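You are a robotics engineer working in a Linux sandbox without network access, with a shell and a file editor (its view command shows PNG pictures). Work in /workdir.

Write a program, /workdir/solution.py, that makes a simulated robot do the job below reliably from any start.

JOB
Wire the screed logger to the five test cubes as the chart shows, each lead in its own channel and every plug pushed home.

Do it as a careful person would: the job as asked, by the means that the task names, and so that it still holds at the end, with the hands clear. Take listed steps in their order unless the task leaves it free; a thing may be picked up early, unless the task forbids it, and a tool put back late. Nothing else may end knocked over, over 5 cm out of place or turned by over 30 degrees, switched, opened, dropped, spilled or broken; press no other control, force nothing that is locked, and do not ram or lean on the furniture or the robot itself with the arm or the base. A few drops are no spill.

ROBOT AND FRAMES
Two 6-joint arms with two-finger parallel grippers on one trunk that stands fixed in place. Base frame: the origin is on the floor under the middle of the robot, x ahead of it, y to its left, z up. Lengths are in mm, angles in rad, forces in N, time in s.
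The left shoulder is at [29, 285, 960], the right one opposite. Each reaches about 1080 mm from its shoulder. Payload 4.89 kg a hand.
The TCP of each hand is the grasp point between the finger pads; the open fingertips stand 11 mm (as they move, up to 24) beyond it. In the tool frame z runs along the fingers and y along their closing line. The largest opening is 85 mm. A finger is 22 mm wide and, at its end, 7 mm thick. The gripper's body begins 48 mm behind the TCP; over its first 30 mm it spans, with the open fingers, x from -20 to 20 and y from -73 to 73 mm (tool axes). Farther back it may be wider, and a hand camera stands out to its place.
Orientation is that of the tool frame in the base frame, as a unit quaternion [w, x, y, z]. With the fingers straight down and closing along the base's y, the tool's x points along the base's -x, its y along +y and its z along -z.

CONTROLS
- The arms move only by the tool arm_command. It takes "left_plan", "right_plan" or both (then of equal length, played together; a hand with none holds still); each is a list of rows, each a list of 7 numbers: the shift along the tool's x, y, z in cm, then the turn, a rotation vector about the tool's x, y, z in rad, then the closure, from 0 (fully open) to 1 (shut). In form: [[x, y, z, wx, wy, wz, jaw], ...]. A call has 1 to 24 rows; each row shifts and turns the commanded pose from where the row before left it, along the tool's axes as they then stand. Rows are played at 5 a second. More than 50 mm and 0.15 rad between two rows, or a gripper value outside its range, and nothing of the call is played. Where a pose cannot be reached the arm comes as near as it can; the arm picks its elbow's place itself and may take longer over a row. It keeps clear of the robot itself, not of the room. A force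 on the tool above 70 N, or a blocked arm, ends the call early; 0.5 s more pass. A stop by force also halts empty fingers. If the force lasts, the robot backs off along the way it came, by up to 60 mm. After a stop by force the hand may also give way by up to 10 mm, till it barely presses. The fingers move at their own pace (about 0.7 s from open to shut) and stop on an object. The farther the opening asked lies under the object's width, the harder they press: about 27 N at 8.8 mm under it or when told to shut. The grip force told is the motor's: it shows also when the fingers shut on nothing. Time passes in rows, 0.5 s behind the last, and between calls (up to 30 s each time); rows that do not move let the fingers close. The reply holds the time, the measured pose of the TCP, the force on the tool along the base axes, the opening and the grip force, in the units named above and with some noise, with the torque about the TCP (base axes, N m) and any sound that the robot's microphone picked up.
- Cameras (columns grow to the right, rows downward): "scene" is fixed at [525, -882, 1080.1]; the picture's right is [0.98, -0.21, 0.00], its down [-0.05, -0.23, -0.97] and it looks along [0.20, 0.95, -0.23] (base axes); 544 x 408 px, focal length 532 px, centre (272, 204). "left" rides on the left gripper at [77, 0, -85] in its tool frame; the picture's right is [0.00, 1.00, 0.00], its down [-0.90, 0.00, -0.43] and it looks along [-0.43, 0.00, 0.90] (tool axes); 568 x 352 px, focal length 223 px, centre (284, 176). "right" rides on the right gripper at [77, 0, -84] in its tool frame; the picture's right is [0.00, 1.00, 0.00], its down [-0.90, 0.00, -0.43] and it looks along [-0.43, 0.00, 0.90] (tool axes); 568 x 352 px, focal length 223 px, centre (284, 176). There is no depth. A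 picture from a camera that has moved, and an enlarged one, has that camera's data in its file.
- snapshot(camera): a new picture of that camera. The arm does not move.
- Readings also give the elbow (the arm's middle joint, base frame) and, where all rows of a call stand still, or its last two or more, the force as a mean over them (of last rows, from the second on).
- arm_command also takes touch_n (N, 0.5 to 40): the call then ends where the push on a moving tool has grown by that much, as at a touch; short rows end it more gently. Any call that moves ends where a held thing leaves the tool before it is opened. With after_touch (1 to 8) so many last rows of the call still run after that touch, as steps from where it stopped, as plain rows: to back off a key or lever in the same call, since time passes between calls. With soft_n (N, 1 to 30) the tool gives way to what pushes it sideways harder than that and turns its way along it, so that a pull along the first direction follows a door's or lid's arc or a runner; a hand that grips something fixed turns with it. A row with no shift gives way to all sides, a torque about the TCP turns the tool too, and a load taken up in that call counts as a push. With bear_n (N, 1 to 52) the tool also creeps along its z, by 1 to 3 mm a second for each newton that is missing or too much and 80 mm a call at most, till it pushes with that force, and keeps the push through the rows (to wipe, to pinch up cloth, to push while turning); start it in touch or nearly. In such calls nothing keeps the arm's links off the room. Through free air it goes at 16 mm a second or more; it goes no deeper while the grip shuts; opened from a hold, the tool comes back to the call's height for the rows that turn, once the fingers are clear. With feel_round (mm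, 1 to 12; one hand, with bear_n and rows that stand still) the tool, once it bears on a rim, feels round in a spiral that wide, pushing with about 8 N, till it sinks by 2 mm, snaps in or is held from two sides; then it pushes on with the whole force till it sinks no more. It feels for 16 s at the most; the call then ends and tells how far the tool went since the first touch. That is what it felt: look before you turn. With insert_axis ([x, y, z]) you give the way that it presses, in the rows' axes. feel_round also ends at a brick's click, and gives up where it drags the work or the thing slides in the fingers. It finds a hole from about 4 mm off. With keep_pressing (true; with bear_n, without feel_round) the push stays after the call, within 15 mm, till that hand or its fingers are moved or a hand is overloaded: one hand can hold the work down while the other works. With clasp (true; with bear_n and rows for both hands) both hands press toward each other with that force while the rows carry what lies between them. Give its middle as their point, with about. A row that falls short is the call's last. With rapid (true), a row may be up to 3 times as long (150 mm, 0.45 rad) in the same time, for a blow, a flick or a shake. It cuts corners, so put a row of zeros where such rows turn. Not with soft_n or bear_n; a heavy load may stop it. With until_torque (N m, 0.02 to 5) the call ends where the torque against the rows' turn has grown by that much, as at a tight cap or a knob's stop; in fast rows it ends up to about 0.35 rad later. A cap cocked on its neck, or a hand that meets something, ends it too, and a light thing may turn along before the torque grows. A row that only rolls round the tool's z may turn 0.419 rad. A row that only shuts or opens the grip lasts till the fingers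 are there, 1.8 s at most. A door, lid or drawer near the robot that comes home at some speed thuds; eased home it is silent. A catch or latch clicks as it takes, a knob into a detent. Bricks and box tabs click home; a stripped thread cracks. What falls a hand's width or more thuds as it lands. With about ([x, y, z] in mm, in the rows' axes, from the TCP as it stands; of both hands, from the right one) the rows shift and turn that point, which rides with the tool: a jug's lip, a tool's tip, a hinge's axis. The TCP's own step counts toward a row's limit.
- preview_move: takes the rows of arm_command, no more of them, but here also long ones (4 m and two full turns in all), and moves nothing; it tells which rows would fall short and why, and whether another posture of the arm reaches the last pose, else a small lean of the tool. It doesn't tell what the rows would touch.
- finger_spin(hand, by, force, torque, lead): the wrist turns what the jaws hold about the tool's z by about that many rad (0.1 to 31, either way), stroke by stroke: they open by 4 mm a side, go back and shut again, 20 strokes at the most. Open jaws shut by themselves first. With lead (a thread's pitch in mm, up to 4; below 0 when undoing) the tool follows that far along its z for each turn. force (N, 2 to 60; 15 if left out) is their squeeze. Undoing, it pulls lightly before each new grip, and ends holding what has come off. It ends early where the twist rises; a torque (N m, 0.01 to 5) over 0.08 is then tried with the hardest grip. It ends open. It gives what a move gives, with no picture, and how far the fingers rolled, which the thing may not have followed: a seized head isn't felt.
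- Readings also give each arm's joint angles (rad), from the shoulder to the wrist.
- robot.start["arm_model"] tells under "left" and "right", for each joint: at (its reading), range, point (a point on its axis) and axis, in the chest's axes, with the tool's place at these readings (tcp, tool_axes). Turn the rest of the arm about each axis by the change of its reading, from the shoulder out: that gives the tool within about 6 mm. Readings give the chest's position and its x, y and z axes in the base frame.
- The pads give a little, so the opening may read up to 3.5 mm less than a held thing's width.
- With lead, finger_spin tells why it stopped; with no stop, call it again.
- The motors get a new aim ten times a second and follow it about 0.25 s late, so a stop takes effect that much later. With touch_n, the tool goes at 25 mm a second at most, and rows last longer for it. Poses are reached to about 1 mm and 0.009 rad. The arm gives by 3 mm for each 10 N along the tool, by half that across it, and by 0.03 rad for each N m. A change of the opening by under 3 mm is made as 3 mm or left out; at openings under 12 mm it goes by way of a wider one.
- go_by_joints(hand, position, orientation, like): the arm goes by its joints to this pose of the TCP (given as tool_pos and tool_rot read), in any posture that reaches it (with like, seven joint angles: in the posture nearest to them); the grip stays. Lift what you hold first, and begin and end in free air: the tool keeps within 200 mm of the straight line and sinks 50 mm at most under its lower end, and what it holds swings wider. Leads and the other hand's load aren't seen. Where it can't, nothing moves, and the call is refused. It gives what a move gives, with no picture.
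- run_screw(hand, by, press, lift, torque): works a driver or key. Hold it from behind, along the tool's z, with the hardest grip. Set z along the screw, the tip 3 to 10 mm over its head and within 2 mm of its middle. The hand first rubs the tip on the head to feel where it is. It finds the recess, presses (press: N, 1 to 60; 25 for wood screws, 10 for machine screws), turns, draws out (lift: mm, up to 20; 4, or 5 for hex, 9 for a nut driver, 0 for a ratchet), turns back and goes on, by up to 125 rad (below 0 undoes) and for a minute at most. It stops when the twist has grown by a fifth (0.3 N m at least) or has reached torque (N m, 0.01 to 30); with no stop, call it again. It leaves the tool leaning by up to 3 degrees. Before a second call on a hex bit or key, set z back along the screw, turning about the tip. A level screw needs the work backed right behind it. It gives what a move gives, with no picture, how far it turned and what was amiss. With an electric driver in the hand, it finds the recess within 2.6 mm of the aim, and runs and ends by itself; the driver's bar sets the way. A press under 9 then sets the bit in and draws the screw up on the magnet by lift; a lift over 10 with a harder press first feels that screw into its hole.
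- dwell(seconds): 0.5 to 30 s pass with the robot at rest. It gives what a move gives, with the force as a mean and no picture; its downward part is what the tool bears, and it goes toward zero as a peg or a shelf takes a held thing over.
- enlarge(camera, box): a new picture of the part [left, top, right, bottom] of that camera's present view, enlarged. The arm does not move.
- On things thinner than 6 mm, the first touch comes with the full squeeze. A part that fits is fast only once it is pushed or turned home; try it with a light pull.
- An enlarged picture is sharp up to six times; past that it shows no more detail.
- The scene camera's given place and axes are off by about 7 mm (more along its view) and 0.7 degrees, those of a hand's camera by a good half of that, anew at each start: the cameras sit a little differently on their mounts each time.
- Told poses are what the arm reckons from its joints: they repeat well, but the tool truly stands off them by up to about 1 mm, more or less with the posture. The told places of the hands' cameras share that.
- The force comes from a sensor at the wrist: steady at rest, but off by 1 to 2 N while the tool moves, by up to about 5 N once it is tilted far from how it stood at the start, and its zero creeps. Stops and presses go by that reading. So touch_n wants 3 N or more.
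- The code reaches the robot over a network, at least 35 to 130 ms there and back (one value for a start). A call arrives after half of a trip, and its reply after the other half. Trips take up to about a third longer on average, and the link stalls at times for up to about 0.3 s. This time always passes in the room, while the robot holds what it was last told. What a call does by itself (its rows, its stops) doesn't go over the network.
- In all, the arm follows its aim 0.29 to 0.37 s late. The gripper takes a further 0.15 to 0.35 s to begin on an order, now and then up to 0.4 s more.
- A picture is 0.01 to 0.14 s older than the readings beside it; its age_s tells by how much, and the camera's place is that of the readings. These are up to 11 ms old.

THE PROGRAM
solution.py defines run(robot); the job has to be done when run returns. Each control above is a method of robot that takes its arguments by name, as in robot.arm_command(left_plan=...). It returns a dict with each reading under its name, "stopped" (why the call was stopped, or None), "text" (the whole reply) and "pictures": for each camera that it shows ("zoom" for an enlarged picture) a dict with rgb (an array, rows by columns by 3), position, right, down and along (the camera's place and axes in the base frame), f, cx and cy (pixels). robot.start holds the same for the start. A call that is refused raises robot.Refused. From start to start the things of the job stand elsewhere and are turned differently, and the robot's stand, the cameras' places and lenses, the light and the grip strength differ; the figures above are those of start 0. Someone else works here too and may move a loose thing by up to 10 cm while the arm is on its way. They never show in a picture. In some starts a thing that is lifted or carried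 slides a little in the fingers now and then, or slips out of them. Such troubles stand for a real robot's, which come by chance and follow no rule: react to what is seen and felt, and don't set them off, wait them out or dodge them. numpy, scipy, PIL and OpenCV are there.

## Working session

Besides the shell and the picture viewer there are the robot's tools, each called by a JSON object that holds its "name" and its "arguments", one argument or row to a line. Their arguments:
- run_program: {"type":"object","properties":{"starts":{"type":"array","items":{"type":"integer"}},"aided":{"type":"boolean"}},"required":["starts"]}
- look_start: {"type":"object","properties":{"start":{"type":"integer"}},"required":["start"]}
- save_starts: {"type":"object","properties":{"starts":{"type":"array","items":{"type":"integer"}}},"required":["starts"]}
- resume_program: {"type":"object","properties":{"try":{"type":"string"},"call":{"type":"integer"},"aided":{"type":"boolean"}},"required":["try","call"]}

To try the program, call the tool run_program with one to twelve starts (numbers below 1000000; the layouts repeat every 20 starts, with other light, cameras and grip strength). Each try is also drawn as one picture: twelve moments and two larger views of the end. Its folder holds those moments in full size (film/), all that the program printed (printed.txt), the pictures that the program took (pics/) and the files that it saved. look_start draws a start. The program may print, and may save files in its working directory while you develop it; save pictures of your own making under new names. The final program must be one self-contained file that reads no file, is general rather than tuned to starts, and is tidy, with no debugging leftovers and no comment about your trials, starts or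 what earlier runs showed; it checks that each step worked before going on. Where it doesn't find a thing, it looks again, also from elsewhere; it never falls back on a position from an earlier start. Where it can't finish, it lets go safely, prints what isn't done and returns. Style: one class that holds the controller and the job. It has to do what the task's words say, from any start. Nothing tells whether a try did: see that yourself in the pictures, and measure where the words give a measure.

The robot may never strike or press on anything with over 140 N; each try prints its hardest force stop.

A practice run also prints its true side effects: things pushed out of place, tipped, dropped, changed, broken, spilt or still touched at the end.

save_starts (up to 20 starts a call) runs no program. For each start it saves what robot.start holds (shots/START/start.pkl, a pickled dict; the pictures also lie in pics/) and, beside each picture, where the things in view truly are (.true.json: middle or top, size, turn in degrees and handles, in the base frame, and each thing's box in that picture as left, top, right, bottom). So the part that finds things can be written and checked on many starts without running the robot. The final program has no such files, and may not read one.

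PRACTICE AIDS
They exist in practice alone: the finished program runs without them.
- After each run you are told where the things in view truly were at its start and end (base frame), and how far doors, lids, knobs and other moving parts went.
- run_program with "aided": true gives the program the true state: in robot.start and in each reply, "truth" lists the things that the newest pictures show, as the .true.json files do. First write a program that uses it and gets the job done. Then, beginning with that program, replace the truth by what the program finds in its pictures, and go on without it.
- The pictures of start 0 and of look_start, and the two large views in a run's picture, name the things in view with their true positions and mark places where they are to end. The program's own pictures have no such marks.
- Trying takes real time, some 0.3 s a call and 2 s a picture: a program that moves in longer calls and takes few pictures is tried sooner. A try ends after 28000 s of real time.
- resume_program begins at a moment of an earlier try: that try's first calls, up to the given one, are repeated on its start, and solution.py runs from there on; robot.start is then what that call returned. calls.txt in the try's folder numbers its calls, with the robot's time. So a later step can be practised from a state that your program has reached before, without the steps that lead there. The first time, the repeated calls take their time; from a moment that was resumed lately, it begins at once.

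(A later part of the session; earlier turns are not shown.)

```bash
cd /workdir && cat src/a_geo.py src/d_cord.py
```

```text
"""Wire the screed logger to the five test cubes as the chart shows.

The hand cameras are calibrated on the sockets, the chart is matched to the cube labels, and
then one plug after another is found, gripped from above, lined up by sight and pushed home.
Lengths are in mm and angles in rad; a plug's place is the middle of its barrel.
"""
import itertools
from types import SimpleNamespace

import cv2
import numpy as np
from scipy.optimize import least_squares, linear_sum_assignment
from scipy.spatial.transform import Rotation

UP = np.array([0.0, 0.0, 1.0])
SIDE = {"left": 1, "right": -1}
COLOURS = ("red", "yellow", "blue", "green", "white")

# The gripper.
WIDEST, NOTHING_HELD = 85.0, 0.8
FINGER_REACH, FINGER_HALF_WIDTH, FINGER_THICKNESS = 24.0, 11.0, 7.0
CAMERA_PLACE = np.array([77.0, 0.0, -85.0])

# A plug: its outline as (place along the axis, radius), with the pin at the positive end.
BARREL = ((-15.0, 6.0), (-14.0, 6.9), (14.4, 6.9), (15.0, 6.3))
BOOT = ((-25.0, 2.55), (-15.0, 4.15))
PLUG_RADIUS, BARREL_END, PIN_END, CORD_RADIUS = 7.0, 15.0, 29.0, 2.2

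# The sockets and what carries them.
SOCKET_HEIGHT, CHANNEL_PITCH = 35.0, 38.0
RIM_RADIUS, RIM_HEIGHT, DISC_RADIUS, COLLAR_RADIUS = 2.6, 0.6, 9.0, 15.0

# How the work is done. Heights are over the bench.
TRAVEL_HEIGHT, CARRY_HEIGHT = 135.0, 62.0
GRIP_TILTS = (0.24, 0.36, 0.48)
BARREL_GRIP = SimpleNamespace(station=-4.0, aside=0.0, width=2 * PLUG_RADIUS, opening=21.0, firm=True)
# Places along a plug where it can be gripped, each with the radius there and a handicap.
# Only the first two are firm enough to push it home; the others serve to move it into the open.
GRIP_STATIONS = ((-4, 7, 0.0), (-8, 7, 0.02), (-14, 7, 0.15), (-20, 7, 0.17), (4, 7, 0.15), (12, 7, 0.17),
                 (19, 7, 0.2), (-28, 4.2, 0.17), (31, 2, 0.25))
TUG = 4.5  # a cord that is pulled harder than this drags its cube or the logger along
FEEL_DROP = 5.5  # how far under its socket a pin first feels for the face
FIRM_PUSH, HARDEST_PUSH = 10.0, 28.0
PUSH_GIVE = 0.2  # how far the arm yields to each newton
# Gaps between a barrel and the face that count as home: in an overview and in a close-up.
FAR_GAP, NEAR_GAP = 2.0, 0.5
CREEP = 1.3  # by how much that gap may grow from one overview to another
LEAST_SPREAD = 52.0  # nearer together than this, the ends of a lead get in each other's way
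MOST_ROUNDS, MOST_PUSHES = 70, 6
# Tool poses for calibration: back from, outward of and up from the sockets; yaw, tilt and roll.
CALIBRATION_VIEWS = ((120, 0, 125, 0.0, 0.26, 0.0), (120, -60, 125, 0.6, 0.26, 0.0), (160, 100, 125, -0.6, 0.35, 0.0),
                     (180, 0, 105, 0.0, 0.78, 0.0), (120, 0, 175, 0.0, 0.35, 0.6), (120, 0, 175, 0.0, 0.35, -0.6),
                     (95, 0, 125, 0.0, 0.0, 0.0))


# ---------------------------------------------------------------- geometry

def unit(v):
    return v / np.linalg.norm(v, axis=-1, keepdims=True)


def wrap(angle):
    return (angle + np.pi) % (2 * np.pi) - np.pi


def span(low, high, step):
    return np.arange(low, high + step / 2, step)


def frame(yaw, pitch=0.0):
    """Axes (ahead, left, up) of a thing that is turned by yaw and has its nose up by pitch."""
    yaw, pitch = np.broadcast_arrays(yaw, pitch)
    cy, sy, cp, sp = np.cos(yaw), np.sin(yaw), np.cos(pitch), np.sin(pitch)
    columns = (cy * cp, sy * cp, sp), (-sy, cy, 0 * cy), (-cy * sp, -sy * sp, cp)
    return np.stack([np.stack(column, -1) for column in columns], -1)


def heading(axis):
    """The yaw and pitch of a direction."""
    return np.arctan2(axis[1], axis[0]), np.arctan2(axis[2], np.hypot(axis[0], axis[1]))


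def hand_axes(yaw, tilt, roll=0.0):
    """Tool axes with the fingers down, leaning ahead by tilt, and the camera behind them."""
    return frame(yaw, tilt) @ np.diag([-1.0, 1.0, -1.0]) @ frame(roll)


def face_grid(centre, yaw, across, up):
    """Points of an upright face, laid out as one who stands before it sees them."""
    return centre - across[None, :, None] * frame(yaw)[:, 1] + up[:, None, None] * UP


def lattice(*ranges):
    return np.stack(np.meshgrid(*ranges, indexing="ij"), -1).reshape(-1, len(ranges))


def mount(view, error):
    """Correct the told place and axes of a view by its camera's mounting error."""
    view.place = view.told_place + view.told_axes @ error[:3]
    view.axes = view.told_axes @ Rotation.from_rotvec(error[3:]).as_matrix()


def project(view, points):
    local = (points - view.place) @ view.axes
    return view.centre + view.f * local[..., :2] / np.maximum(local[..., 2:], 1e-3)


def ray(view, pixels):
    flat = (np.asarray(pixels, float) - view.centre) / view.f
    return unit(np.concatenate([flat, np.ones_like(flat[..., :1])], -1) @ view.axes.T)


def at_height(view, pixels, z):
    direction = ray(view, pixels)
    return view.place + direction * (z - view.place[2]) / np.minimum(direction[..., 2:], -1e-3)


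def in_picture(view, pixels, margin=1):
    size = np.array(view.rgb.shape[1::-1])
    return np.all((pixels >= margin) & (pixels <= size - 1 - margin), axis=-1)


def pick(image, pixels):
    """Values of an image between its pixels; zero outside it."""
    count = pixels.size // 2
    maps = np.resize(pixels.astype(np.float32), (count // 512 + 1, 512, 2))
    values = cv2.remap(image, maps, None, cv2.INTER_LINEAR)
    return values.reshape(-1, *image.shape[2:])[:count].reshape(pixels.shape[:-1] + image.shape[2:])


def pixel_size(view, point):
    return np.linalg.norm(point - view.place) / view.f


def cross_rays(sights, prior=None, spread=None):
    """The point nearest to the rays from views through points, drawn toward a prior."""
    matrix, vector = np.zeros((3, 3)), np.zeros(3)
    for view, point in sights:
        direction = unit(point - view.place)
        weight = (np.eye(3) - np.outer(direction, direction)) / 0.15 ** 2
        matrix, vector = matrix + weight, vector + weight @ view.place
    if prior is not None:
        weight = np.diag(1 / np.square(spread))
        matrix, vector = matrix + weight, vector + weight @ prior
    return np.linalg.solve(matrix, vector)


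def peak(values, index):
    """The place of a maximum between the samples."""
    if not 0 < index < len(values) - 1:
        return float(index)
    before, top, after = values[index - 1:index + 2]
    return index + 0.5 * (before - after) / min(before - 2 * top + after, -1e-9)


def local_maxima(image, size, floor):
    rows, columns = np.nonzero((image == cv2.dilate(image, np.ones((size, size)))) & (image > floor))
    return np.stack([columns, rows], 1)[np.argsort(-image[rows, columns])]


def blur(image, sigma):
    return cv2.GaussianBlur(image, (0, 0), sigma)


# ---------------------------------------------------------------- room for the fingers

def off_axis(points, pose, first, last):
    """How far points lie, seen from above, from a length of a plug's axis."""
    ahead, left, _ = np.moveaxis((points - pose[:3]) @ frame(pose[3]), -1, 0)
    return np.hypot(ahead - np.clip(ahead, first, last), left)


def obstacles(view, bench, face, plug, others, seats, along, across):
    """A map, in a plug's own axes, of what lies around it or on it: cords count 1, firmer things more."""
    points = plug_points(level(plug.pose, plug.pose[3]), lattice(along, across, [0.0]))
    points = points.reshape(len(along), len(across), 3)
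    maps, pixels = shades(view, bench), project(view, points)
    aside = np.abs(across) - 2.5 * pixel_size(view, plug.pose[:3])
    body = aside < np.interp(along, [-26, -25, -17, -16, 16, 17, 31, 32], [-9, 3, 4.5, 7.3, 7.3, 3, 3, -9])[:, None]
    own_cord = aside < np.interp(along, [-60, -25, -24], [9, 3, -9])[:, None]
    shown = {colour: pick(maps[colour], pixels) for colour in COLOURS}
    shown["white"] *= ~body
    shown[plug.colour] *= ~(body | own_cord)
    things = np.clip(3 * np.max(list(shown.values()), axis=0) - 1.2, 0, 1)
    barrels = cv2.morphologyEx(things, cv2.MORPH_OPEN, cv2.getStructuringElement(cv2.MORPH_ELLIPSE, (19, 19)))
    weights = things * (1 + 2 * body) + 3 * barrels + 10 * (points[..., 0] > face - 3)
    for other in others:
        weights = np.maximum(weights, 2 * (off_axis(points, other.pose, BOOT[0][0], PIN_END - 2) < 3))
    raised = points - (SOCKET_HEIGHT - PLUG_RADIUS) * np.tan(GRIP_TILTS[0]) * frame(plug.pose[3])[:, 0]
    for seat in seats:
        weights = weights + 6 * np.clip((16 - off_axis(raised, seat, -20, BARREL_END)) / 8, 0, 1)
    return blur(weights.astype(np.float32), 1.5)


def best_grip(view, bench, face, plug, others, seats, snags):
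    """The grip on a plug that leaves the fingers most room, and has not failed before. A grip on a
    thin part needs more room, as it would pinch another cord as well."""
    along, across = span(-50, 45, 0.5), span(-24, 24, 0.5)
    weights, grips = obstacles(view, bench, face, plug, others, seats, along, across), []
    gaps, hemmed = np.array([1.3, 2.3, 3.5]), weights[along > 5][:, np.abs(across) < 12].mean() > 0.03
    for station, radius, handicap in GRIP_STATIONS:
        profile = weights[np.abs(along - station) < FINGER_HALF_WIDTH + 1].mean(axis=0)
        outward = np.array([across, -across])[:, None]
        swept = (outward >= 0) & (outward < radius + gaps[:, None] + FINGER_THICKNESS + 0.5)
        crowds = swept @ profile / 16 + 0.01 * (gaps.max() - gaps)
        left, right = gaps[crowds.argmin(axis=1)]
        centre = plug_points(plug.pose, [station, 0, 0])
        cost = handicap + crowds.min(axis=1).sum() * (4 if radius < PLUG_RADIUS else 1)
        cost += 0.3 * sum(np.linalg.norm(centre - snag) < 6 for snag in snags)
        grips.append(SimpleNamespace(station=station, aside=(left - right) / 2, width=2 * radius, centre=centre,
                                     opening=max(2 * radius + left + right, 12.0), firm=handicap < 0.1,
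                                     back_out=hemmed and station < 0, cost=cost))
    return min(grips, key=lambda grip: grip.cost)


def shown_at(view, bench, shade, points):
    return pick(shades(view, bench)[shade], project(view, points))


def follow_cord(view, bench, plug):
    """Poses along a plug's cord, 2 mm apart from its boot on, that point toward the plug."""
    place, yaw = np.r_[plug_points(plug.pose, [BOOT[0][0], 0, 0])[:2], bench + CORD_RADIUS + 1], plug.pose[3]
    turns, poses = span(-0.3, 0.3, 0.04), []
    for _ in range(80):
        trails = place - frame(yaw + turns)[:, None, :, 0] * span(3, 12, 3)[:, None]
        scores = shown_at(view, bench, plug.colour, trails) + 0.4 * shown_at(view, bench, "not " + plug.colour, trails)
        yaw += turns[np.argmax(scores.mean(axis=1) - 0.5 * turns ** 2)]
        place = place - 2 * frame(yaw)[:, 0]
        poses.append(level(place, wrap(yaw)))
    return np.array(poses)


def lies_under(view, bench, plug, other):
    """How far a plug's cord would lift another plug, from 0 to 1: by passing under it, or under its
    cord close behind it."""
    cord = plug.cord[:65, :3]
    body = plug_points(other.pose, lattice(span(BOOT[0][0], BARREL_END, 2), [0.0], [0.0]))
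    crossings = np.linalg.norm(cord[:, None, :2] - np.r_[body[:, :2], other.cord[:50, :2]], axis=-1) < 6
    nearness = np.r_[np.ones(len(body)), np.linspace(1, 0.2, 50)]
    on_top = shown_at(view, bench, other.colour, cord) - shown_at(view, bench, plug.colour, cord)
    return float(np.max(np.clip(3 * on_top, 0, 1)[:, None] * crossings * nearness))


def best_stretch(view, bench, plug):
    """A grip, with a pose of its own, on the stretch of a plug's cord that lies most in the open."""
    grips = []
    for index, pose in enumerate(plug.cord[7:]):
        room = plug_points(pose, lattice(span(-16, 16, 2), span(-16, 16, 2), [0.0])).reshape(17, 17, 3)
        own, others = (shown_at(view, bench, shade, room) for shade in (plug.colour, "not " + plug.colour))
        crowd = others.mean() + np.delete(own, np.s_[5:12], axis=1).mean()
        cost = 0.4 + 8 * crowd + 3 * max(0.5 - own[3:14, 7:10].max(axis=1).min(), 0) + index / 500
        grips.append(SimpleNamespace(station=0.0, aside=0.0, width=2 * CORD_RADIUS, opening=15.0, firm=False,
                                     pose=level(np.r_[pose[:2], bench + PLUG_RADIUS], pose[3]), cost=cost))
    return min(grips, key=lambda grip: grip.cost)


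def clutter(view, bench, pose, colour):
    """The share of the bench around a pose that the leads of other colours take up."""
    points = plug_points(pose, lattice(span(-25, 25, 2), span(-20, 20, 2), [-2.0]))
    return float(shown_at(view, bench, "not " + colour, points).mean())


def cord_shape(one, other):
    """About where a slack cord lies between two plugs that point ahead."""
    gap = other[1] - one[1]
    reach, splay = max(200 - 0.4 * abs(gap), 60), np.clip(1.5 * (205 - abs(gap)), 0, 135) * np.sign(gap)
    ends = np.array([one[:2], other[:2]])
    first, last = ends + [BOOT[0][0], 0]
    t = np.linspace(0, 1, 60)[:, None]
    curve = ((1 - t) ** 3 * first + 3 * (1 - t) ** 2 * t * (first - [reach, splay])
             + 3 * (1 - t) * t ** 2 * (last - [reach, -splay]) + t ** 3 * last)
    return np.r_[curve, ends]


def cover(cord, pose, reach=31.0):
    """How likely a cord of that shape is to lie in the way of a grip on a plug, from 0 to 1."""
    barrel = plug_points(pose, [[-10, 0, 0], [0, 0, 0], [10, 0, 0]])[:, None, :2]
    return float(np.clip((reach - np.linalg.norm(barrel - cord, axis=-1).min()) / 18, 0, 1))
```

```bash
cd /workdir && ls runs/040_start52836 && grep -v '^state' runs/040_start52836/log.txt | cut -c1-200 | head -150
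```

```text
calls.txt
d0003_1logger.jpg
d0012_Ltop.jpg
d0012_Rtop.jpg
d0018_4near.jpg
d0018_5near.jpg
d0027_6held.jpg
d0030_7held.jpg
d0030_8rim.jpg
d0048_Ltop.jpg
d0048_Rtop.jpg
d0054_1near.jpg
d0054_2near.jpg
d0068_Ltop.jpg
d0068_Rtop.jpg
d0074_5near.jpg
d0074_6near.jpg
d0090_Ltop.jpg
d0090_Rtop.jpg
d0096_0near.jpg
d0096_9near.jpg
d0110_Ltop.jpg
d0110_Rtop.jpg
d0116_3near.jpg
d0116_4near.jpg
d0139_5sock.jpg
d0139_Ltop.jpg
d0139_Rtop.jpg
d0169_6sock.jpg
d0169_7sock.jpg
d0175_8sock.jpg
d0175_9sock.jpg
d0181_0logger.jpg
d0184_1sock.jpg
d0184_2sock.jpg
d0190_3logger.jpg
d0193_4sock.jpg
d0193_5sock.jpg
d0199_6logger.jpg
d0202_7sock.jpg
d0202_8sock.jpg
d0208_9logger.jpg
d0212_0sock.jpg
d0219_3near.jpg
d0219_4near.jpg
d0240_Ltop.jpg
d0240_Rtop.jpg
d0246_7near.jpg
d0246_8near.jpg
d0266_Ltop.jpg
d0266_Rtop.jpg
d0272_1near.jpg
d0272_2near.jpg
d0282_Ltop.jpg
d0282_Rtop.jpg
d0288_5near.jpg
d0288_6near.jpg
d0308_Ltop.jpg
d0308_Rtop.jpg
d0314_0near.jpg
d0314_9near.jpg
d0334_Ltop.jpg
d0334_Rtop.jpg
d0340_3near.jpg
d0340_4near.jpg
d0360_Ltop.jpg
d0360_Rtop.jpg
d0366_7near.jpg
d0366_8near.jpg
d0387_Ltop.jpg
d0387_Rtop.jpg
d0393_1near.jpg
d0393_2near.jpg
d0417_Ltop.jpg
d0417_Rtop.jpg
d0423_5near.jpg
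d0423_6near.jpg
d0437_Ltop.jpg
d0437_Rtop.jpg
d0443_0near.jpg
d0443_9near.jpg
d0463_Ltop.jpg
d0463_Rtop.jpg
d0469_3near.jpg
d0469_4near.jpg
d0491_Ltop.jpg
d0491_Rtop.jpg
d0497_7near.jpg
d0497_8near.jpg
d0507_Ltop.jpg
d0507_Rtop.jpg
d0513_1near.jpg
d0513_2near.jpg
d0534_Ltop.jpg
d0534_Rtop.jpg
d0540_5near.jpg
d0540_6near.jpg
d0561_Ltop.jpg
d0561_Rtop.jpg
d0567_0near.jpg
d0567_9near.jpg
d0577_Ltop.jpg
d0577_Rtop.jpg
d0583_3near.jpg
d0583_4near.jpg
d0604_Ltop.jpg
d0604_Rtop.jpg
d0610_7near.jpg
d0610_8near.jpg
d0630_Ltop.jpg
d0630_Rtop.jpg
d0636_1near.jpg
d0636_2near.jpg
d0657_Ltop.jpg
d0657_Rtop.jpg
d0663_5near.jpg
d0663_6near.jpg
d0673_Ltop.jpg
d0673_Rtop.jpg
d0679_0near.jpg
d0679_9near.jpg
d0699_Ltop.jpg
d0699_Rtop.jpg
d0705_3near.jpg
d0705_4near.jpg
d0726_Ltop.jpg
d0726_Rtop.jpg
d0732_7near.jpg
d0732_8near.jpg
d0753_9logger.jpg
d0762_Ltop.jpg
d0762_Rtop.jpg
d0768_2near.jpg
d0768_3near.jpg
d0790_Ltop.jpg
d0790_Rtop.jpg
d0796_6near.jpg
d0796_7near.jpg
d0818_Ltop.jpg
d0818_Rtop.jpg
d0824_0near.jpg
d0824_1near.jpg
d0845_Ltop.jpg
d0845_Rtop.jpg
d0851_4near.jpg
d0851_5near.jpg
d0861_Ltop.jpg
d0861_Rtop.jpg
d0867_8near.jpg
d0867_9near.jpg
d0887_Ltop.jpg
d0887_Rtop.jpg
d0893_2near.jpg
d0893_3near.jpg
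d0912_Ltop.jpg
d0912_Rtop.jpg
d0918_6near.jpg
d0918_7near.jpg
d0938_8logger.jpg
d0947_Ltop.jpg
d0947_Rtop.jpg
d0953_1near.jpg
d0953_2near.jpg
d0973_3logger.jpg
d0982_Ltop.jpg
d0982_Rtop.jpg
d0988_6near.jpg
d0988_7near.jpg
d1011_8logger.jpg
d1020_Ltop.jpg
d1020_Rtop.jpg
d1026_1near.jpg
d1026_2near.jpg
d1047_Ltop.jpg
d1047_Rtop.jpg
d1053_5near.jpg
d1053_6near.jpg
d1073_7logger.jpg
d1082_Ltop.jpg
d1082_Rtop.jpg
d1088_0near.jpg
d1088_1near.jpg
d1097_Ltop.jpg
d1097_Rtop.jpg
d1103_4near.jpg
d1103_5near.jpg
d1124_Ltop.jpg
d1124_Rtop.jpg
d1130_8near.jpg
d1130_9near.jpg
d1151_0logger.jpg
d1160_Ltop.jpg
d1160_Rtop.jpg
d1166_3near.jpg
d1166_4near.jpg
d1188_5logger.jpg
d1197_Ltop.jpg
d1197_Rtop.jpg
d1203_8near.jpg
d1203_9near.jpg
d1213_Ltop.jpg
d1213_Rtop.jpg
d1219_2near.jpg
d1219_3near.jpg
d1233_Ltop.jpg
d1233_Rtop.jpg
d1239_6near.jpg
d1239_7near.jpg
d1253_Ltop.jpg
d1253_Rtop.jpg
d1259_0near.jpg
d1259_1near.jpg
d1280_Ltop.jpg
d1280_Rtop.jpg
d1286_4near.jpg
d1286_5near.jpg
d1305_6logger.jpg
d1314_Ltop.jpg
d1314_Rtop.jpg
d1320_0near.jpg
d1320_9near.jpg
d1340_Ltop.jpg
d1340_Rtop.jpg
d1346_3near.jpg
d1346_4near.jpg
d1367_5logger.jpg
d1376_Ltop.jpg
d1376_Rtop.jpg
d1382_8near.jpg
d1382_9near.jpg
d1396_Ltop.jpg
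d1396_Rtop.jpg
d1402_2near.jpg
d1402_3near.jpg
d1421_4logger.jpg
d1430_Ltop.jpg
d1430_Rtop.jpg
d1436_7near.jpg
d1436_8near.jpg
d1450_Ltop.jpg
d1450_Rtop.jpg
d1456_1near.jpg
d1456_2near.jpg
d1476_Ltop.jpg
d1476_Rtop.jpg
d1482_5near.jpg
d1482_6near.jpg
d1502_7logger.jpg
d1511_Ltop.jpg
d1511_Rtop.jpg
d1517_0near.jpg
d1517_1near.jpg
d1537_Ltop.jpg
d1537_Rtop.jpg
d1543_4near.jpg
d1543_5near.jpg
d1563_Ltop.jpg
d1563_Rtop.jpg
d1569_8near.jpg
d1569_9near.jpg
d1588_0logger.jpg
d1597_Ltop.jpg
d1597_Rtop.jpg
d1603_3near.jpg
d1603_4near.jpg
film
film.png
log.txt
pics
printed.txt
solution.py
[0 t826] cal face 888.03 bench 740.09 y0 59.06
[0 t826] cube [888.  356.3 775.1]
[0 t826] cube [888.  273.3 775.5]
[0 t826] cube [888.  195.3 775.3]
[0 t826] cube [888.  -77.  775.1]
[0 t826] cube [ 888.  -155.1  775.1]
   1 t829.8 left n=13 {} pos [819.4, 58.5, 913.7] F [-0.3, 0.9, -0.3] op 85.1  
   2 t830.9 left n=2 {} pos [819.4, 58.5, 914.1] F [-0.2, 0.8, -0.1] op 85.1  
   look 3 left [-1.7486, -1.0196, -3.6685, -0.0043, -0.0011, -0.0002]
[3 t831] logger [888.   59.1 775.1] yaw 0.00 dx 0.00
   4 t834.2 left n=13 {} pos [560.1, 420.6, 1018.5] F [0.4, 0.3, -1.1] op 85.1  
   5 t836.8 left n=9 {} pos [829.1, 297.8, 980.0] F [0.0, 1.5, -1.0] op 85.1  
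   6 t837.9 left n=2 {} pos [828.9, 298.1, 980.1] F [0.0, 1.4, -0.8] op 85.1  
   look 7 left [-1.7486, -1.0196, -3.6685, -0.0043, -0.0011, -0.0002]
   8 t840.4 left n=9 {} pos [559.9, 420.3, 1019.5] F [0.4, 1.3, -0.8] op 85.1  
   9 t843.4 right n=12 {} pos [830.5, -97.8, 981.2] F [-0.4, -0.3, 0.1] op 85.1  
   10 t844.5 right n=2 {} pos [830.7, -98.2, 981.5] F [-0.3, -0.1, 0.2] op 85.1  
   look 11 right [0.2478, 2.0236, 3.9327, -0.0005, 0.0016, 0.0045]
   12 t847.6 right n=12 {} pos [559.8, -419.1, 1021.6] F [0.1, 0.0, -0.2] op 85.1  
      socket red home met 0.68 like 0.80 gap -1.2
      socket yellow home met 0.76 like 0.90 gap -1.5
      socket green empty met 0.16 like 0.00 gap 3.8
      socket white home met 0.74 like 0.76 gap -1.0
      socket blue home met 0.78 like 0.96 gap -0.9
      socket red empty met 0.03 like 0.00 gap 13.6
      socket yellow home met 0.82 like 0.88 gap -1.5
      socket blue home met 0.75 like 0.85 gap -1.3
      socket green home met 0.68 like 0.75 gap -1.1
      socket white home met 0.90 like 0.78 gap -1.0
[12 t848] state hhehhehhhh g0.97/0.19/3 r0.91/1.09/-12
[12 t848] under gL<rR:0.3 rR<gL:0.8
[12 t848] ACT gL
[13 t848] hand left 0.24 [836.3 184.4 747.1] 3.00 -> [881.  195.3 775.3]
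   14 t852.2 left n=12 {} pos [882.5, 185.6, 877.2] F [-0.5, 0.9, -1.0] op 85.1  
   15 t853.3 left n=2 {} pos [882.3, 185.7, 877.6] F [-0.5, 0.7, -0.6] op 85.1  
   look 16 left [-1.7486, -1.0196, -3.6685, -0.0043, -0.0011, -0.0002]
   17 t854.9 left n=4 {} pos [812.5, 183.0, 839.7] F [0.3, 0.4, -0.4] op 21.2  
   look 18 left [-1.7486, -1.0196, -3.6685, -0.0043, -0.0011, -0.0002]
[18 t855] plug green [834.7 184.4 748.5] [ 1.8 -1.8] 1.01 met 0.86 clutter 0.15 grip (-8, -1.1, 18.8, True) true None
   19 t856.6 left n=2 {} pos [812.6, 182.9, 839.2] F [0.0, 0.7, -0.4] op 28.3  
   20 t859.6 left n=7 {'touch_n': 5} pos [818.3, 182.5, 786.0] F [0.0, 0.5, -0.6] op 18.4  
   21 t860.7 left n=2 {} pos [818.7, 182.5, 783.9] F [0.5, 0.8, -0.3] op 18.4  
   22 t864.2 left n=14 {'touch_n': 3.5} pos [822.7, 182.7, 766.5] F [0.4, 0.6, -0.1] op 18.4  
   23 t865.8 left n=2 {} pos [822.7, 182.8, 766.5] F [0.5, 0.8, -0.4] op 13.6  
[23 t866] grip miss(tool) [ 0.3 -0.1  2. ] op 13.60 force 28.70
   24 t866.9 left n=2 {'touch_n': 12} pos [821.9, 183.0, 772.2] F [0.1, 0.7, -0.9] op 13.6  
   25 t868.9 left n=4 {'touch_n': 4.5} pos [794.3, 181.0, 772.5] F [0.7, 0.7, -1.1] op 13.6  
   26 t874.8 left n=15 {'touch_n': 4.5} pos [833.0, 195.4, 787.2] F [-0.2, 0.4, -0.4] op 13.6  
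   look 27 left [-1.7486, -1.0196, -3.6685, -0.0043, -0.0011, -0.0002]
[27 t875] held [-7.9 -0.2 18.7] d [ 0.2 -0.2 -1.4] ang [-0.1 -1.7] 1.01 met 0.86 1 true-est None
   28 t876.1 left n=3 {'touch_n': 4} pos [838.9, 195.6, 785.3] F [-0.4, 0.4, -0.3] op 13.6  
   29 t879.0 left n=21 {'touch_n': 3} pos [845.1, 195.5, 785.5] F [-0.6, 0.2, -1.0] op 13.6 stopped in row 11 (left hand): the force on the tool changed 
   look 30 left [-1.7486, -1.0196, -3.6685, -0.0043, -0.0011, -0.0002]
[30 t879] held [-7.3 -0.3 18.4] d [ 0.7 -0.1 -0.3] ang [ 0.  -0.3] 1.00 met 0.88 1 true-est None
[30 t879] hole by [0.  0.2 7.3] vs survey [-2.   0.1  0.9] score 0.97
   31 t880.3 left n=3 {} pos [842.7, 195.3, 785.4] F [0.1, 0.7, -0.8] op 13.6  
   32 t881.5 left n=3 {} pos [842.7, 195.2, 793.0] F [0.0, 0.8, -1.2] op 13.6  
   33 t884.4 left n=11 {'touch_n': 10} pos [849.1, 195.7, 792.9] F [-3.7, 1.1, -0.9] op 13.6  
   34 t886.9 left n=9 {'touch_n': 28.0} pos [858.7, 195.6, 793.1] F [-7.5, 1.3, 0.5] op 13.6  heard: snap
   35 t888.1 left n=3 {'touch_n': 28.0} pos [860.1, 195.7, 793.0] F [-11.1, 1.4, 1.5] op 13.6  
   36 t889.2 left n=2 {} pos [860.0, 195.7, 792.8] F [-3.2, -0.4, -0.1] op 13.6  
   37 t890.6 left n=2 {} pos [861.4, 195.4, 792.9] F [-0.6, 0.6, -0.2] op 22.8  
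   38 t892.1 left n=4 {} pos [849.6, 196.1, 836.6] F [-0.1, 0.7, -1.0] op 22.8  
   39 t895.0 left n=6 {'touch_n': 3.5} pos [836.0, 196.2, 885.0] F [0.1, 0.8, -1.2] op 22.8  
[39 t895] inserted green heard: snap
   40 t897.8 left n=11 {} pos [558.7, 418.5, 1019.9] F [0.5, 0.2, -0.7] op 22.8  
   41 t900.3 left n=9 {} pos [828.9, 297.2, 980.9] F [0.2, 1.2, -1.1] op 22.8  
   42 t902.3 left n=2 {} pos [828.9, 297.1, 981.1] F [0.0, 1.2, -0.7] op 85.1  
   look 43 left [-1.7486, -1.0196, -3.6685, -0.0043, -0.0011, -0.0002]
   44 t904.9 left n=9 {} pos [559.6, 419.5, 1019.1] F [0.4, 1.0, -0.6] op 85.1  
   45 t907.9 right n=12 {} pos [829.4, -96.6, 983.1] F [-0.1, 0.1, -0.1] op 85.1  
   46 t909.0 right n=2 {} pos [829.3, -96.8, 983.1] F [-0.2, 0.1, -0.2] op 85.1  
   look 47 right [0.2478, 2.0236, 3.9327, -0.0005, 0.0016, 0.0045]
   48 t912.1 right n=12 {} pos [561.7, -420.7, 1021.3] F [0.2, -0.5, 0.0] op 85.1  
      socket red home met 0.64 like 0.80 gap -1.5
      socket yellow home met 0.78 like 0.93 gap -1.8
      socket green home met 0.75 like 0.93 gap -2.1
      socket white home met 0.86 like 0.80 gap -0.7
      socket blue home met 0.81 like 0.95 gap -0.6
      socket red empty met 0.06 like 0.00 gap 13.0
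      socket yellow home met 0.84 like 0.88 gap -1.3
      socket blue home met 0.78 like 0.86 gap -1.1
      socket green home met 0.71 like 0.75 gap -0.7
      socket white home met 0.92 like 0.80 gap -0.6
[48 t912] state hhhhhehhhh r0.99/0.14/-36
[48 t912] under 
[48 t912] ACT rR
[49 t912] hand left 0.24 [873.  154.1 747.1] -36.00 -> [881.  135.1 775.1]
   50 t916.2 left n=13 {} pos [912.1, 126.6, 877.8] F [-0.3, 0.6, -0.9] op 85.1  
   51 t917.2 left n=2 {} pos [912.2, 126.9, 878.0] F [-0.2, 0.9, -0.6] op 85.1  
   look 52 left [-1.7486, -1.0196, -3.6685, -0.0043, -0.0011, -0.0002]
   53 t918.9 left n=4 {} pos [863.7, 162.7, 839.3] F [0.3, 1.1, -0.3] op 20.7  
   look 54 left [-1.7486, -1.0196, -3.6685, -0.0043, -0.0011, -0.0002]
[54 t919] plug red [867.3 158.3 751.5] [-39.2 -15.2] 1.01 met 0.86 clutter 0.20 grip (-4, -1.1, 18.8, True) true None
   55 t920.5 left n=2 {} pos [863.7, 162.7, 839.4] F [0.2, 1.0, -0.3] op 28.8  
   56 t923.4 left n=7 {'touch_n': 5} pos [865.1, 160.1, 794.2] F [-0.7, 0.3, -0.1] op 18.9 stopped in row 7 (left hand): the force on the tool changed  
[56 t923] grip miss(tool) [  0.    1.1 -21.5] op 18.90 force 0.20
[56 t923] SETBACK Setback: the fingers met something on the way down.
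   57 t924.6 left n=2 {} pos [864.9, 159.9, 794.8] F [-0.8, -0.4, 0.8] op 22.8  
   58 t926.3 left n=5 {} pos [865.6, 159.5, 839.2] F [0.5, 0.8, -1.3] op 22.8  
   59 t929.1 left n=7 {'touch_n': 3.5} pos [866.8, 158.3, 888.9] F [0.2, 0.8, -1.5] op 22.8  
   60 t932.2 left n=12 {} pos [560.9, 420.6, 1019.8] F [0.1, 0.5, -0.9] op 22.8  
   61 t934.6 left n=9 {} pos [830.4, 299.6, 981.2] F [0.3, 1.4, -1.1] op 22.8  
   62 t936.5 left n=2 {} pos [830.3, 299.8, 981.4] F [0.0, 1.4, -1.3] op 85.1  
   look 63 left [-1.7486, -1.0196, -3.6685, -0.0043, -0.0011, -0.0002]
   64 t939.0 left n=9 {} pos [560.3, 419.4, 1018.9] F [0.8, 0.0, -0.8] op 85.1  
   65 t942.0 right n=12 {} pos [830.0, -97.4, 982.7] F [-0.4, -0.2, -0.2] op 85.1  
   66 t943.1 right n=2 {} pos [830.1, -97.6, 983.5] F [-0.5, -0.1, -0.2] op 85.1  
   look 67 right [0.2478, 2.0236, 3.9327, -0.0005, 0.0016, 0.0045]
   68 t946.2 right n=12 {} pos [560.3, -420.2, 1020.8] F [-0.4, 0.2, 0.0] op 85.1  
      socket red home met 0.63 like 0.81 gap -1.0
      socket yellow home met 0.79 like 0.92 gap -1.3
      socket green home met 0.80 like 0.92 gap -1.6
      socket white home met 0.90 like 0.76 gap -0.7
      socket blue home met 0.79 like 0.95 gap -0.8
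      socket red empty met 0.07 like 0.00 gap 13.8
      socket yellow home met 0.83 like 0.86 gap -1.3
      socket blue home met 0.78 like 0.86 gap -1.0
      socket green home met 0.74 like 0.75 gap -0.8
      socket white home met 0.91 like 0.78 gap -0.7
[68 t946] state hhhhhehhhh r0.95/0.42/-36
[68 t946] under 
[68 t946] ACT rR
[69 t946] hand left 0.24 [872.5 154.  747.1] -36.00 -> [881.  135.1 775.1]
   70 t950.3 left n=13 {} pos [911.8, 127.8, 876.4] F [-0.2, 0.9, -0.6] op 85.1  
   71 t951.4 left n=2 {} pos [911.9, 128.1, 876.7] F [-0.4, 0.9, -0.8] op 85.1  
   look 72 left [-1.7486, -1.0196, -3.6685, -0.0043, -0.0011, -0.0002]
   73 t953.0 left n=4 {} pos [863.6, 163.9, 837.9] F [-0.1, 0.8, -0.6] op 20.7  
   look 74 left [-1.7486, -1.0196, -3.6685, -0.0043, -0.0011, -0.0002]
[74 t953] plug red [866.9 158.7 752.9] [-39.2 -15.8] 1.01 met 0.92 clutter 0.51 grip (-4, -1.1, 18.8, True) true None
   75 t954.7 left n=2 {} pos [864.1, 163.4, 838.9] F [0.1, 0.8, -0.7] op 28.8  
   76 t957.5 left n=6 {'touch_n': 5} pos [865.2, 159.9, 794.1] F [-2.2, 1.4, 3.8] op 18.9  
   77 t958.6 left n=2 {} pos [865.0, 159.7, 793.9] F [-1.7, 2.1, 8.7] op 18.9  
   78 t959.8 left n=16 {'touch_n': 3.5} pos [864.7, 159.6, 793.6] F [-2.5, 1.1, 1.6] op 18.9 stopped in row 3 (left hand): the force on the tool changed  
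   79 t961.3 left n=16 {'touch_n': 8} pos [864.8, 159.5, 793.9] F [-1.7, 0.5, 0.3] op 18.4 stopped in row 5 (left hand): the force on the tool changed  
   80 t962.8 left n=2 {} pos [863.2, 158.0, 795.6] F [-8.4, -2.5, 4.6] op 33.1  
   81 t964.4 left n=5 {} pos [866.5, 158.8, 838.1] F [-0.1, 0.8, -1.2] op 34.5  
[81 t964] grip miss(tool) [ -0.4   1.  -63.9] op 34.50 force 0.10
[81 t964] SETBACK Setback: the fingers came down on something, and have spread to push it aside.
   82 t967.7 left n=13 {} pos [560.5, 420.3, 1019.3] F [0.2, 0.6, -0.6] op 34.5  
   83 t970.2 left n=9 {} pos [830.1, 299.0, 981.3] F [0.1, 0.8, -1.1] op 34.5  
   84 t971.8 left n=2 {} pos [829.9, 299.1, 981.4] F [0.1, 0.7, -1.1] op 85.1  
   look 85 left [-1.7486, -1.0196, -3.6685, -0.0043, -0.0011, -0.0002]
   86 t974.3 left n=9 {} pos [560.4, 421.7, 1019.3] F [0.7, 0.8, -0.5] op 85.1  
   87 t978.2 right n=12 {} pos [829.5, -98.2, 981.9] F [-0.4, 0.4, -0.1] op 85.1  
   88 t980.2 right n=2 {} pos [829.8, -96.9, 981.5] F [-0.3, 0.2, -0.3] op 85.1  
   look 89 right [0.2478, 2.0236, 3.9327, -0.0005, 0.0016, 0.0045]
   90 t983.3 right n=12 {} pos [560.4, -420.2, 1020.0] F [0.5, 0.2, -0.1] op 85.1  
      socket red home met 0.62 like 0.81 gap -1.1
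      socket yellow home met 0.76 like 0.91 gap -1.5
```

```bash
cd /workdir && cat dev/wrap.py dev/build.sh && sed -n 1,12p runs/040_start52836/calls.txt
```

```text
# ================================================================ development only
import pickle, time, traceback
np.set_printoptions(precision=1, suppress=True, linewidth=200)
_fit_plug, _match_socket = fit_plug, match_socket
LAST = {}


def fit_plug(views, *a, **k):
    r = _fit_plug(views, *a, **k)
    LAST.setdefault('fits', []).append((views, r))
    return r


def match_socket(view, guess, yaw, kind, *a, **k):
    r = _match_socket(view, guess, yaw, kind, *a, **k)
    LAST[kind] = (view, r)
    return r


class Dev(Wiring):
    n = 0
    verbose = VERBOSE

    def __init__(self, robot):
        self.lines = open('log.txt', 'w'); self.truth = None; self.calls = 0; self.events = []
        for h in SIDE:
            if h not in robot.start.get('pictures', {}):
                robot.start.setdefault('pictures', {})[h] = robot.snapshot(camera=h)['pictures'][h]
        super().__init__(robot)

    def log(self, *a, show=False):
        t = f"[{self.calls} t{self.readings['t']:.0f}] " + ' '.join(f'{x:.2f}' if isinstance(x, float) else str(x) for x in a)
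        self.lines.write(t + '\n'); self.lines.flush()
        if show or self.verbose: print(t)

    def save(self, name, view, poses=(), points=(), file=None):
        im = np.clip(view.rgb, 0, 255).astype(np.uint8).copy()
        for pose in poses:
            pts = plug_outline(view, pose)[0][::3]
            for u in project(view, plug_points(pose, np.r_[pts, [[PIN_END, 0, 0]]])):
                cv2.circle(im, (int(u[0] * 8), int(u[1] * 8)), 6, (255, 0, 255), -1, cv2.LINE_AA, 3)
        for p in points:
            u = project(view, p); cv2.circle(im, (int(u[0] * 8), int(u[1] * 8)), 14, (0, 255, 255), -1, cv2.LINE_AA, 3)
        self.n += 1
        cv2.imwrite(file or f'd{self.calls:04d}_{self.n % 10}{name}.jpg', im[::-1, ::-1, ::-1])

    def view_of(self, hand, picture):
        v = super().view_of(hand, picture); self.lastview = v; return v

    def look(self, hand, *a, **k):
        v = super().look(hand, *a, **k); self.calls += 1
        self.lines.write(f'   look {self.calls} {hand} {self.camera_errors[hand].round(4).tolist()}\n')
        return v

    def reaches(self, *a):
        self.calls += 1; return super().reaches(*a)

    def play(self, hand, rows, **k):
        self.calls += (len(rows) + 23) // 24
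        try:
            return super().play(hand, rows, **k)
        finally:
            r = self.readings
            extra = [l for l in r['text'].splitlines() if not l.startswith(('left', 'right', 'chest', 't:', 'stopped', 'truth'))]
            self.lines.write(f"   {self.calls} t{r['t']} {hand} n={len(rows)} {k} pos {r[hand+'_tool_pos']} F {r[hand+'_ft_force']} op {r[hand+'_opening']} {(r['stopped'] or '')[:60]} {' | '.join(extra)[:300]}\n")

    def true_plug(self, colour, near):
        T = [t for t in self.readings.get('truth') or [] if t['name'] == colour + ' plug']
        if not T: return None
        t = min(T, key=lambda t: np.linalg.norm(np.array(t['centre']) - near[:3]))
        a = np.radians(t['yaw'] + 90)
        return np.r_[np.array(t['centre']) - 2 * frame(a)[:, 0], np.degrees(wrap(a)), t.get('tilt', 90)]

    def calibrate(self):
        super().calibrate()
        self.log('cal face', self.face, 'bench', self.bench, 'y0', self.channels[2].place[1])

    def inspect_cube(self, cube):
        try: super().inspect_cube(cube)
        except RuntimeError: self.save('cube', self.lastview); raise
        self.log('cube', cube.place, 'yaw', float(np.degrees(cube.yaw)), 'dx', float(cube.place[0] - self.face))

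    def learn_chart(self):
        try: super().learn_chart()
        finally: self.save('chart', self.lastview)
        got = ''.join(s.colour[0] for s in self.cubes + self.channels)
        self.log('chart', got, show=got != 'rygwbrybgw')

    def check_socket(self, socket, views, limit):
        LAST['fits'] = []
        r = super().check_socket(socket, views, limit)
        v, (pose, met) = max(LAST['fits'], key=lambda f: f[1][1])
        like = plug_likeness(v[0], self.bench, socket.colour, pose[None])[0]
        self.lines.write(f'      socket {socket.colour} {r} met {met:.2f} like {like:.2f} gap {socket.place[0]-15-pose[0]:.1f}\n')
        if socket.state != r or v[0].f > 600: self.log('SOCKET', 'near' if v[0].f > 600 else 'far', socket.colour, socket.state, '->', r, met, float(like), float(socket.place[0]-15-pose[0])); self.save('sock', v[0], [pose]); self.events.append('sock' + r[0])
        return r

    def look_over_bench(self, attempt):
        super().look_over_bench(attempt); self.top_call = self.calls
        for side, v in zip('LR', self.views): cv2.imwrite(f'd{self.top_call:04d}_{side}top.jpg', np.clip(v.rgb, 0, 255).astype(np.uint8)[::-1, ::-1, ::-1])

    def find_loose_plugs(self):
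        super().find_loose_plugs()
        P = [s.plug for s in self.sockets if s.plug]
        for side, v in zip('LR', self.views): self.save('', v, [p.pose for p in P], file=f'd{self.top_call:04d}_{side}top.jpg')
        self.log('state', ''.join(s.state[0] for s in self.sockets), ' '.join(f'{p.colour[0]}{p.score:.2f}/{self.grip_for(p, self.view_over(p.pose)).cost:.2f}/{np.degrees(p.pose[3]):.0f}' for p in P))
        self.log('under', ' '.join(f'{self.name(s)}<{self.name(o)}:{u:.1f}' for s in self.sockets if s.plug for o in self.other_loose(s) if (u := lies_under(self.view_over(s.plug.pose), self.bench, s.plug, o.plug)) > 0.05))
        if len(P) != sum(s.state == 'empty' for s in self.sockets): self.log('MISSING plugs', len(P)); self.events.append('missing')

    def choose_hand(self, start, goal, *a):
        r = super().choose_hand(start, goal, *a); self.log('hand', *r, start[:3], float(np.degrees(start[3])), '->', goal[:3]); return r

    def measure_plug(self, hand, plug, tilt):
        LAST['fits'] = []; g = None
        try:
            g = super().measure_plug(hand, plug, tilt); return g
        finally:
            if LAST['fits']:
                views, (pose, met) = max(LAST['fits'][1:] or LAST['fits'], key=lambda f: f[1][1])
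                pts = [] if g is None else plug_points(pose, [[g.station + a, g.aside + s * (g.opening / 2 + b), 0] for a in (-11, 0, 11) for s in (1, -1) for b in (0, 7)])
                for v in views: self.save('near', v, [pose], pts)
                self.log('plug', plug.colour, pose[:3], np.degrees(pose[3:5]), float(pose[5]), 'met', met, 'clutter', float(g.cost) if g else -1.0, 'grip', g and (g.station, round(float(g.aside), 1), round(float(g.opening), 1), bool(g.back_out)), 'true', self.true_plug(plug.colour, pose))
                if g and not g.firm: self.events.append(f'@{g.station}')
            else: self.save('near', self.lastview)

    def take_hold(self, hand, pose, tilt, grip):
        try: return super().take_hold(hand, pose, tilt, grip)
        finally:
            place, axes = grip_pose(pose, tilt, 0, grip)
            self.log('grip miss(tool)', (self.pose(hand)[0] - place) @ axes, 'op', self.readings[hand + '_opening'], 'force', self.readings[hand + '_grip_force'])

    def drag_out(self, socket, grip):
        g = best_stretch(self.view_over(socket.plug.pose), self.bench, socket.plug); n = socket.drags
        try: return super().drag_out(socket, grip)
        finally:
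            if socket.drags > n: self.log('DRAG', g.pose[:2], float(np.degrees(g.pose[3])), float(g.cost)); self.events.append('DRAG')

    def let_go(self, hand):
        super().let_go(hand)
        if self.openings[hand] == WIDEST: self.log('SHED'); self.events.append('SHED')

    def inspect_logger(self, m):
        try: super().inspect_logger(m)
        finally: self.save('logger', self.lastview, points=[c.place for c in self.channels])
        self.log('logger', m.place, 'yaw', float(np.degrees(m.yaw)), 'dx', float(m.place[0] - self.face))

    def best_spot(self, s, cord=None):
        r = super().best_spot(s, cord); self.log('spot', self.name(s), r[0][:2], float(r[1])); return r

    def sight_held(self, colour, other):
        LAST['fits'] = []; before = self.held.offset.copy(), self.held.axis.copy()
        try: return super().sight_held(colour, other)
        finally:
            if LAST['fits']:
                views, (pose, met) = max(LAST['fits'], key=lambda f: f[1][1])
                self.save('held', views[0], [pose])
                self.log('held', self.held.offset, 'd', self.held.offset - before[0], 'ang', np.degrees(pose[3:5]), float(pose[5]), 'met', met, len(LAST['fits']), 'true-est', None if self.true_plug(colour, pose) is None else self.true_plug(colour, pose) - np.r_[pose[:3], 0, 0])

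    def find_hole(self, socket):
        LAST.pop('rim', None)
        try:
            r = super().find_hole(socket); self.log('hole by', r - self.held_pose()[:3], 'vs survey', LAST['rim'][1][0] - socket.place, 'score', LAST['rim'][1][1]); return r
        finally:
            if 'rim' in LAST: self.save('rim', LAST['rim'][0], points=[LAST['rim'][1][0]])

    def push_home(self, socket, way):
        super().push_home(socket, way); self.log('inserted', socket.colour, self.sounds or 'NO SNAP')
        if 'snap' not in self.sounds: self.events.append('NOSNAP-FAST')

    def name(self, s):
        return s.colour[0] + ('L' if s.place[1] > s.partner.place[1] else 'R')

    def act(self, text):
        self.events.append(text); self.log('ACT', text)

    def move_plug(self, s, spot):
        self.act(('' if spot is None else '>') + self.name(s)); super().move_plug(s, spot)

    def push_again(self, s):
        self.act(f'again{self.name(s)}'); super().push_again(s)

    def report(self, text):
        self.log('SETBACK', text)
        self.events.append('!' + ' '.join(text.split()[-3:])[:22] + '!')


def restore(job):
    S = STATE
    job.camera_errors = {h: np.array(e) for h, e in S['errors'].items()}; job.face, job.bench = S['face'], S['bench']
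    names = {c[0]: c for c in COLOURS}
    places = S['cubes'] + [[S['face'], S['y0'] + (2 - i) * 38, S['bench'] + 35] for i in range(5)]
    socks = [SimpleNamespace(kind='cube' if i < 5 else 'channel', place=np.array(p), yaw=0.0, colour=names[c], label=None, partner=None, plug=None,
             state={'h': 'home', 'e': 'empty', 'p': 'proud'}[s], gap=0.0, gap_limit=FAR_GAP, doubted=False, shifts=0, drags=0, pushes=0, setbacks=0) for i, (p, c, s) in enumerate(zip(places, 'rygwbrybgw', S['state']))]
    for s in socks: s.partner = [o for o in socks if o.colour == s.colour and o is not s][0]
    job.sockets, job.cubes, job.channels = socks, socks[:5], socks[5:]
    job.log('cal face', job.face, 'bench', job.bench, 'y0', S['y0'])
    for c in job.cubes: job.log('cube', c.place)
    job.get_clear(); job.settle(job.channels[0]); job.get_clear()
    if S.get('yank') == 99:
        for cube in job.cubes:
            hand = job.hand_near(cube.place)
            for offset, margin in (([-170, 0, 170], 48), ([-190, 30, 170], 70), ([-240, -30, 240], 150)):
                job.aim_camera(hand, cube.place + offset, hand_axes(0.0, 0.38)); job.look(hand, cube.place, margin); job.log('PLUGGED', cube.colour, cube.place, margin)
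        job.get_clear(); job.run = lambda: None
    elif S.get('yank') == 51:
        for s in (job.sockets[1], job.sockets[8]): s.state, s.gap_limit = 'proud', -np.inf
    elif S.get('yank') == 50:
        job.look_over_bench(0); job.check_sockets()
        for s in (job.sockets[3], job.sockets[7]):
            pose = job.seat(s); hand, tilt = job.choose_hand(pose, pose)
            job.openings[hand] = 21.0; job.travel(hand, *grip_pose(pose, tilt, 50)); job.take_hold(hand, pose, tilt, BARREL_GRIP)
            job.shift(hand, [0, 0, 2], 2); job.shift(hand, [-4, 0, 0], 1); job.let_go(hand); job.get_clear()
    elif S.get('yank', 0) < 0:
        hand = job.hand_near(job.channels[0].place); job.take_turn(hand); job.set_opening(hand, 12.0)
        p = job.channels[0].place + [25, 0, 130]; job.travel(hand, p, hand_axes(0.0, 0.2))
        job.shift(hand, [0, 0, -100], 3, touch_n=16); job.shift(hand, [0, 0, -4], 2); job.shift(hand, [S['yank'], 0, 0], 2); job.shift(hand, [0, 0, 60], 10); job.set_opening(hand, 85.0); job.get_clear()
    elif S.get('yank'):
        s = job.sockets[S['yank']]; pose = job.seat(s); hand, tilt = job.choose_hand(pose, pose)
        job.openings[hand] = 21.0; job.travel(hand, *grip_pose(pose, tilt, 50)); job.take_hold(hand, pose, tilt, BARREL_GRIP)
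        job.shift(hand, [0, 0, 2], 2); job.shift(hand, [-24, 9, 0], 2); job.let_go(hand); job.get_clear()


def run(robot):
    job = Dev(robot); t = time.time()
    if STATE: restore(job)
    job.run()
    job.log('END', ''.join(s.state[0] for s in job.sockets), ' '.join(job.events)[:700], show=True)
#!/bin/bash
# build.sh [final|quiet|verbose] [RUN CALL [yank]]
cd /workdir
python - "$@" <<'P'
import sys,glob,re,json
parts=[open(f).read().strip('\n') for f in sorted(glob.glob('src/[a-z]_*.py'))]
s='\n\n\n'.join(parts)+'\n'; state=None
if len(sys.argv)>2:
    log=open(f'runs/{sys.argv[2]}/log.txt').read(); n=int(sys.argv[3])
    nums=lambda t:[float(x) for x in re.findall(r'-?\d+\.?\d*',t)]
    m=list(re.finditer(r'cal face (\S+) bench (\S+) y0 (\S+)',log))[-1]
    last=[]
    for k,c in re.findall(r'\[(\d+) t\d+\] cube (\[.*?\])',log[m.end():]):
        if int(k)<=n: p=nums(c); last=sorted([l for l in last if abs(l[1]-p[1])>30]+[p],key=lambda q:-q[1])
    state=dict(face=float(m[1]),bench=float(m[2]),y0=float(m[3]),cubes=last,
      errors={h:json.loads(re.findall(rf'look \d+ {h} (\[.*\])',log)[-1]) for h in('left','right')},
      state=[st for c,st in re.findall(r'\[(\d+) t\d+\] state (\w+)',log) if int(c)<=n][-1],yank=int(sys.argv[4]) if len(sys.argv)>4 else 0)
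    print(state)
if sys.argv[1]!='final': s+=f"\nVERBOSE = {sys.argv[1]=='verbose'}\nSTATE = {state!r}\n"+open('dev/wrap.py').read()
compile(s,'solution.py','exec'); open('solution.py','w').write(s); print(len(s.splitlines()),'lines')
P
1 1.9 s arm_command
2 1.9 s snapshot
3 3.8 s arm_command
4 3.8 s snapshot
5 6.9 s arm_command
6 9.0 s arm_command
7 10.0 s arm_command
8 10.1 s snapshot
9 12.1 s arm_command
10 13.2 s arm_command
11 13.2 s snapshot
12 16.3 s arm_command
```

```bash
cd /workdir && grep -v -e '^state' -e 'socket ' -e ' look ' runs/040_start52836/log.txt | awk '/^\[110 /{p=1} /^\[139 /{p=0} p' | cut -c1-190 | head -50
```

```text
[110 t1017] state hhhhhehhhh r0.87/0.82/-36
[110 t1017] under 
[110 t1017] ACT rR
[111 t1017] hand left 0.24 [872.4 153.8 747.1] -36.00 -> [881.  135.1 775.1]
   112 t1021.6 left n=13 {} pos [911.1, 125.1, 877.5] F [-0.2, 1.0, -0.4] op 84.9  
   113 t1022.7 left n=2 {} pos [911.0, 125.4, 877.6] F [-0.2, 1.2, -0.4] op 84.9  
   115 t1024.3 left n=4 {} pos [862.6, 162.1, 838.8] F [0.3, 0.7, -0.6] op 21.2  
[116 t1024] plug red [867.2 158.4 751.9] [-39.3 -15.3] 1.01 met 0.90 clutter 1.11 grip (-4, -1.1, 18.8, True) true None
   117 t1027.9 left n=13 {} pos [559.9, 420.3, 1020.0] F [0.9, 0.8, -0.8] op 21.2  
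[118 t1028] hand left 0.24 [794.2 177.9 747.1] -1.62 -> [794.2 177.9 747.1]
   119 t1031.0 left n=12 {} pos [779.0, 179.5, 815.3] F [0.3, 0.8, 0.0] op 15.2  
   120 t1033.1 left n=5 {'touch_n': 5} pos [785.5, 179.1, 784.5] F [0.2, 0.7, -0.2] op 15.2  
   121 t1034.2 left n=2 {} pos [786.1, 178.1, 782.7] F [0.0, 0.7, -0.1] op 15.2  
   122 t1037.6 left n=14 {'touch_n': 3.5} pos [790.3, 179.2, 766.7] F [0.3, 0.6, 0.9] op 15.2 stopped in row 14 (left hand): the force on the tool changed 
   123 t1038.6 left n=2 {} pos [790.1, 179.0, 767.2] F [0.3, 0.5, 0.5] op 15.2  
   124 t1040.1 left n=2 {} pos [790.1, 179.1, 767.5] F [0.7, 0.6, 0.6] op 3.2  
[124 t1040] grip miss(tool) [-0.8  1.1 -0.6] op 3.20 force 29.20
   125 t1043.4 left n=8 {'touch_n': 4.5} pos [736.1, 186.1, 772.9] F [0.7, 0.3, -1.1] op 3.2  
   126 t1044.8 left n=4 {'touch_n': 3.5} pos [736.1, 186.1, 766.1] F [0.7, 0.8, 0.8] op 3.2 stopped in row 4 (left hand): the force on the tool changed  
   127 t1046.5 left n=2 {} pos [736.2, 186.2, 766.1] F [1.1, 1.0, 0.0] op 22.8  
   128 t1048.2 left n=5 {} pos [726.0, 186.6, 809.1] F [1.8, 1.3, -1.1] op 22.8  
   129 t1050.0 left n=7 {'touch_n': 3.5} pos [721.8, 186.2, 830.3] F [2.3, 0.1, -1.3] op 22.8 stopped in row 4 (left hand): the force on the tool changed  
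   130 t1052.0 left n=2 {} pos [720.4, 186.6, 829.5] F [0.5, 0.9, -1.0] op 84.9  
[130 t1052] SHED
[130 t1052] DRAG [794.2 177.9] -1.62 1.07
   131 t1054.9 left n=11 {} pos [559.5, 420.7, 1019.1] F [0.1, 0.1, -0.8] op 84.9  
   132 t1057.3 left n=9 {} pos [829.0, 299.3, 980.0] F [0.3, 1.0, -0.5] op 84.9  
   133 t1058.4 left n=2 {} pos [829.1, 299.1, 979.8] F [0.5, 1.1, -0.7] op 84.9  
   135 t1060.9 left n=9 {} pos [559.7, 420.6, 1019.8] F [0.6, 0.8, -0.5] op 84.9  
   136 t1064.0 right n=12 {} pos [830.3, -97.4, 981.8] F [-0.7, 0.3, -0.3] op 85.1  
   137 t1065.0 right n=2 {} pos [830.2, -97.3, 982.9] F [-0.9, 0.3, -0.8] op 85.1  
   139 t1068.1 right n=12 {} pos [560.6, -420.7, 1021.0] F [-0.5, 0.3, -0.1] op 85.1  
```

```bash
cd /workdir && awk '$2>1036 && $2<1058' runs/040_start52836/calls.txt; grep -l SHED runs/*/log.txt | xargs grep -c 'SHED$'; grep -h 'END' runs/03[0-8]*/printed.txt | grep -c SHED
```

```text
572 1037.6 s arm_command
573 1038.6 s arm_command
574 1040.1 s arm_command
575 1043.4 s arm_command
576 1044.8 s arm_command
577 1046.5 s arm_command
578 1048.2 s arm_command
579 1050.0 s arm_command
580 1052.0 s arm_command
581 1054.9 s arm_command
582 1057.3 s arm_command
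1
0
```

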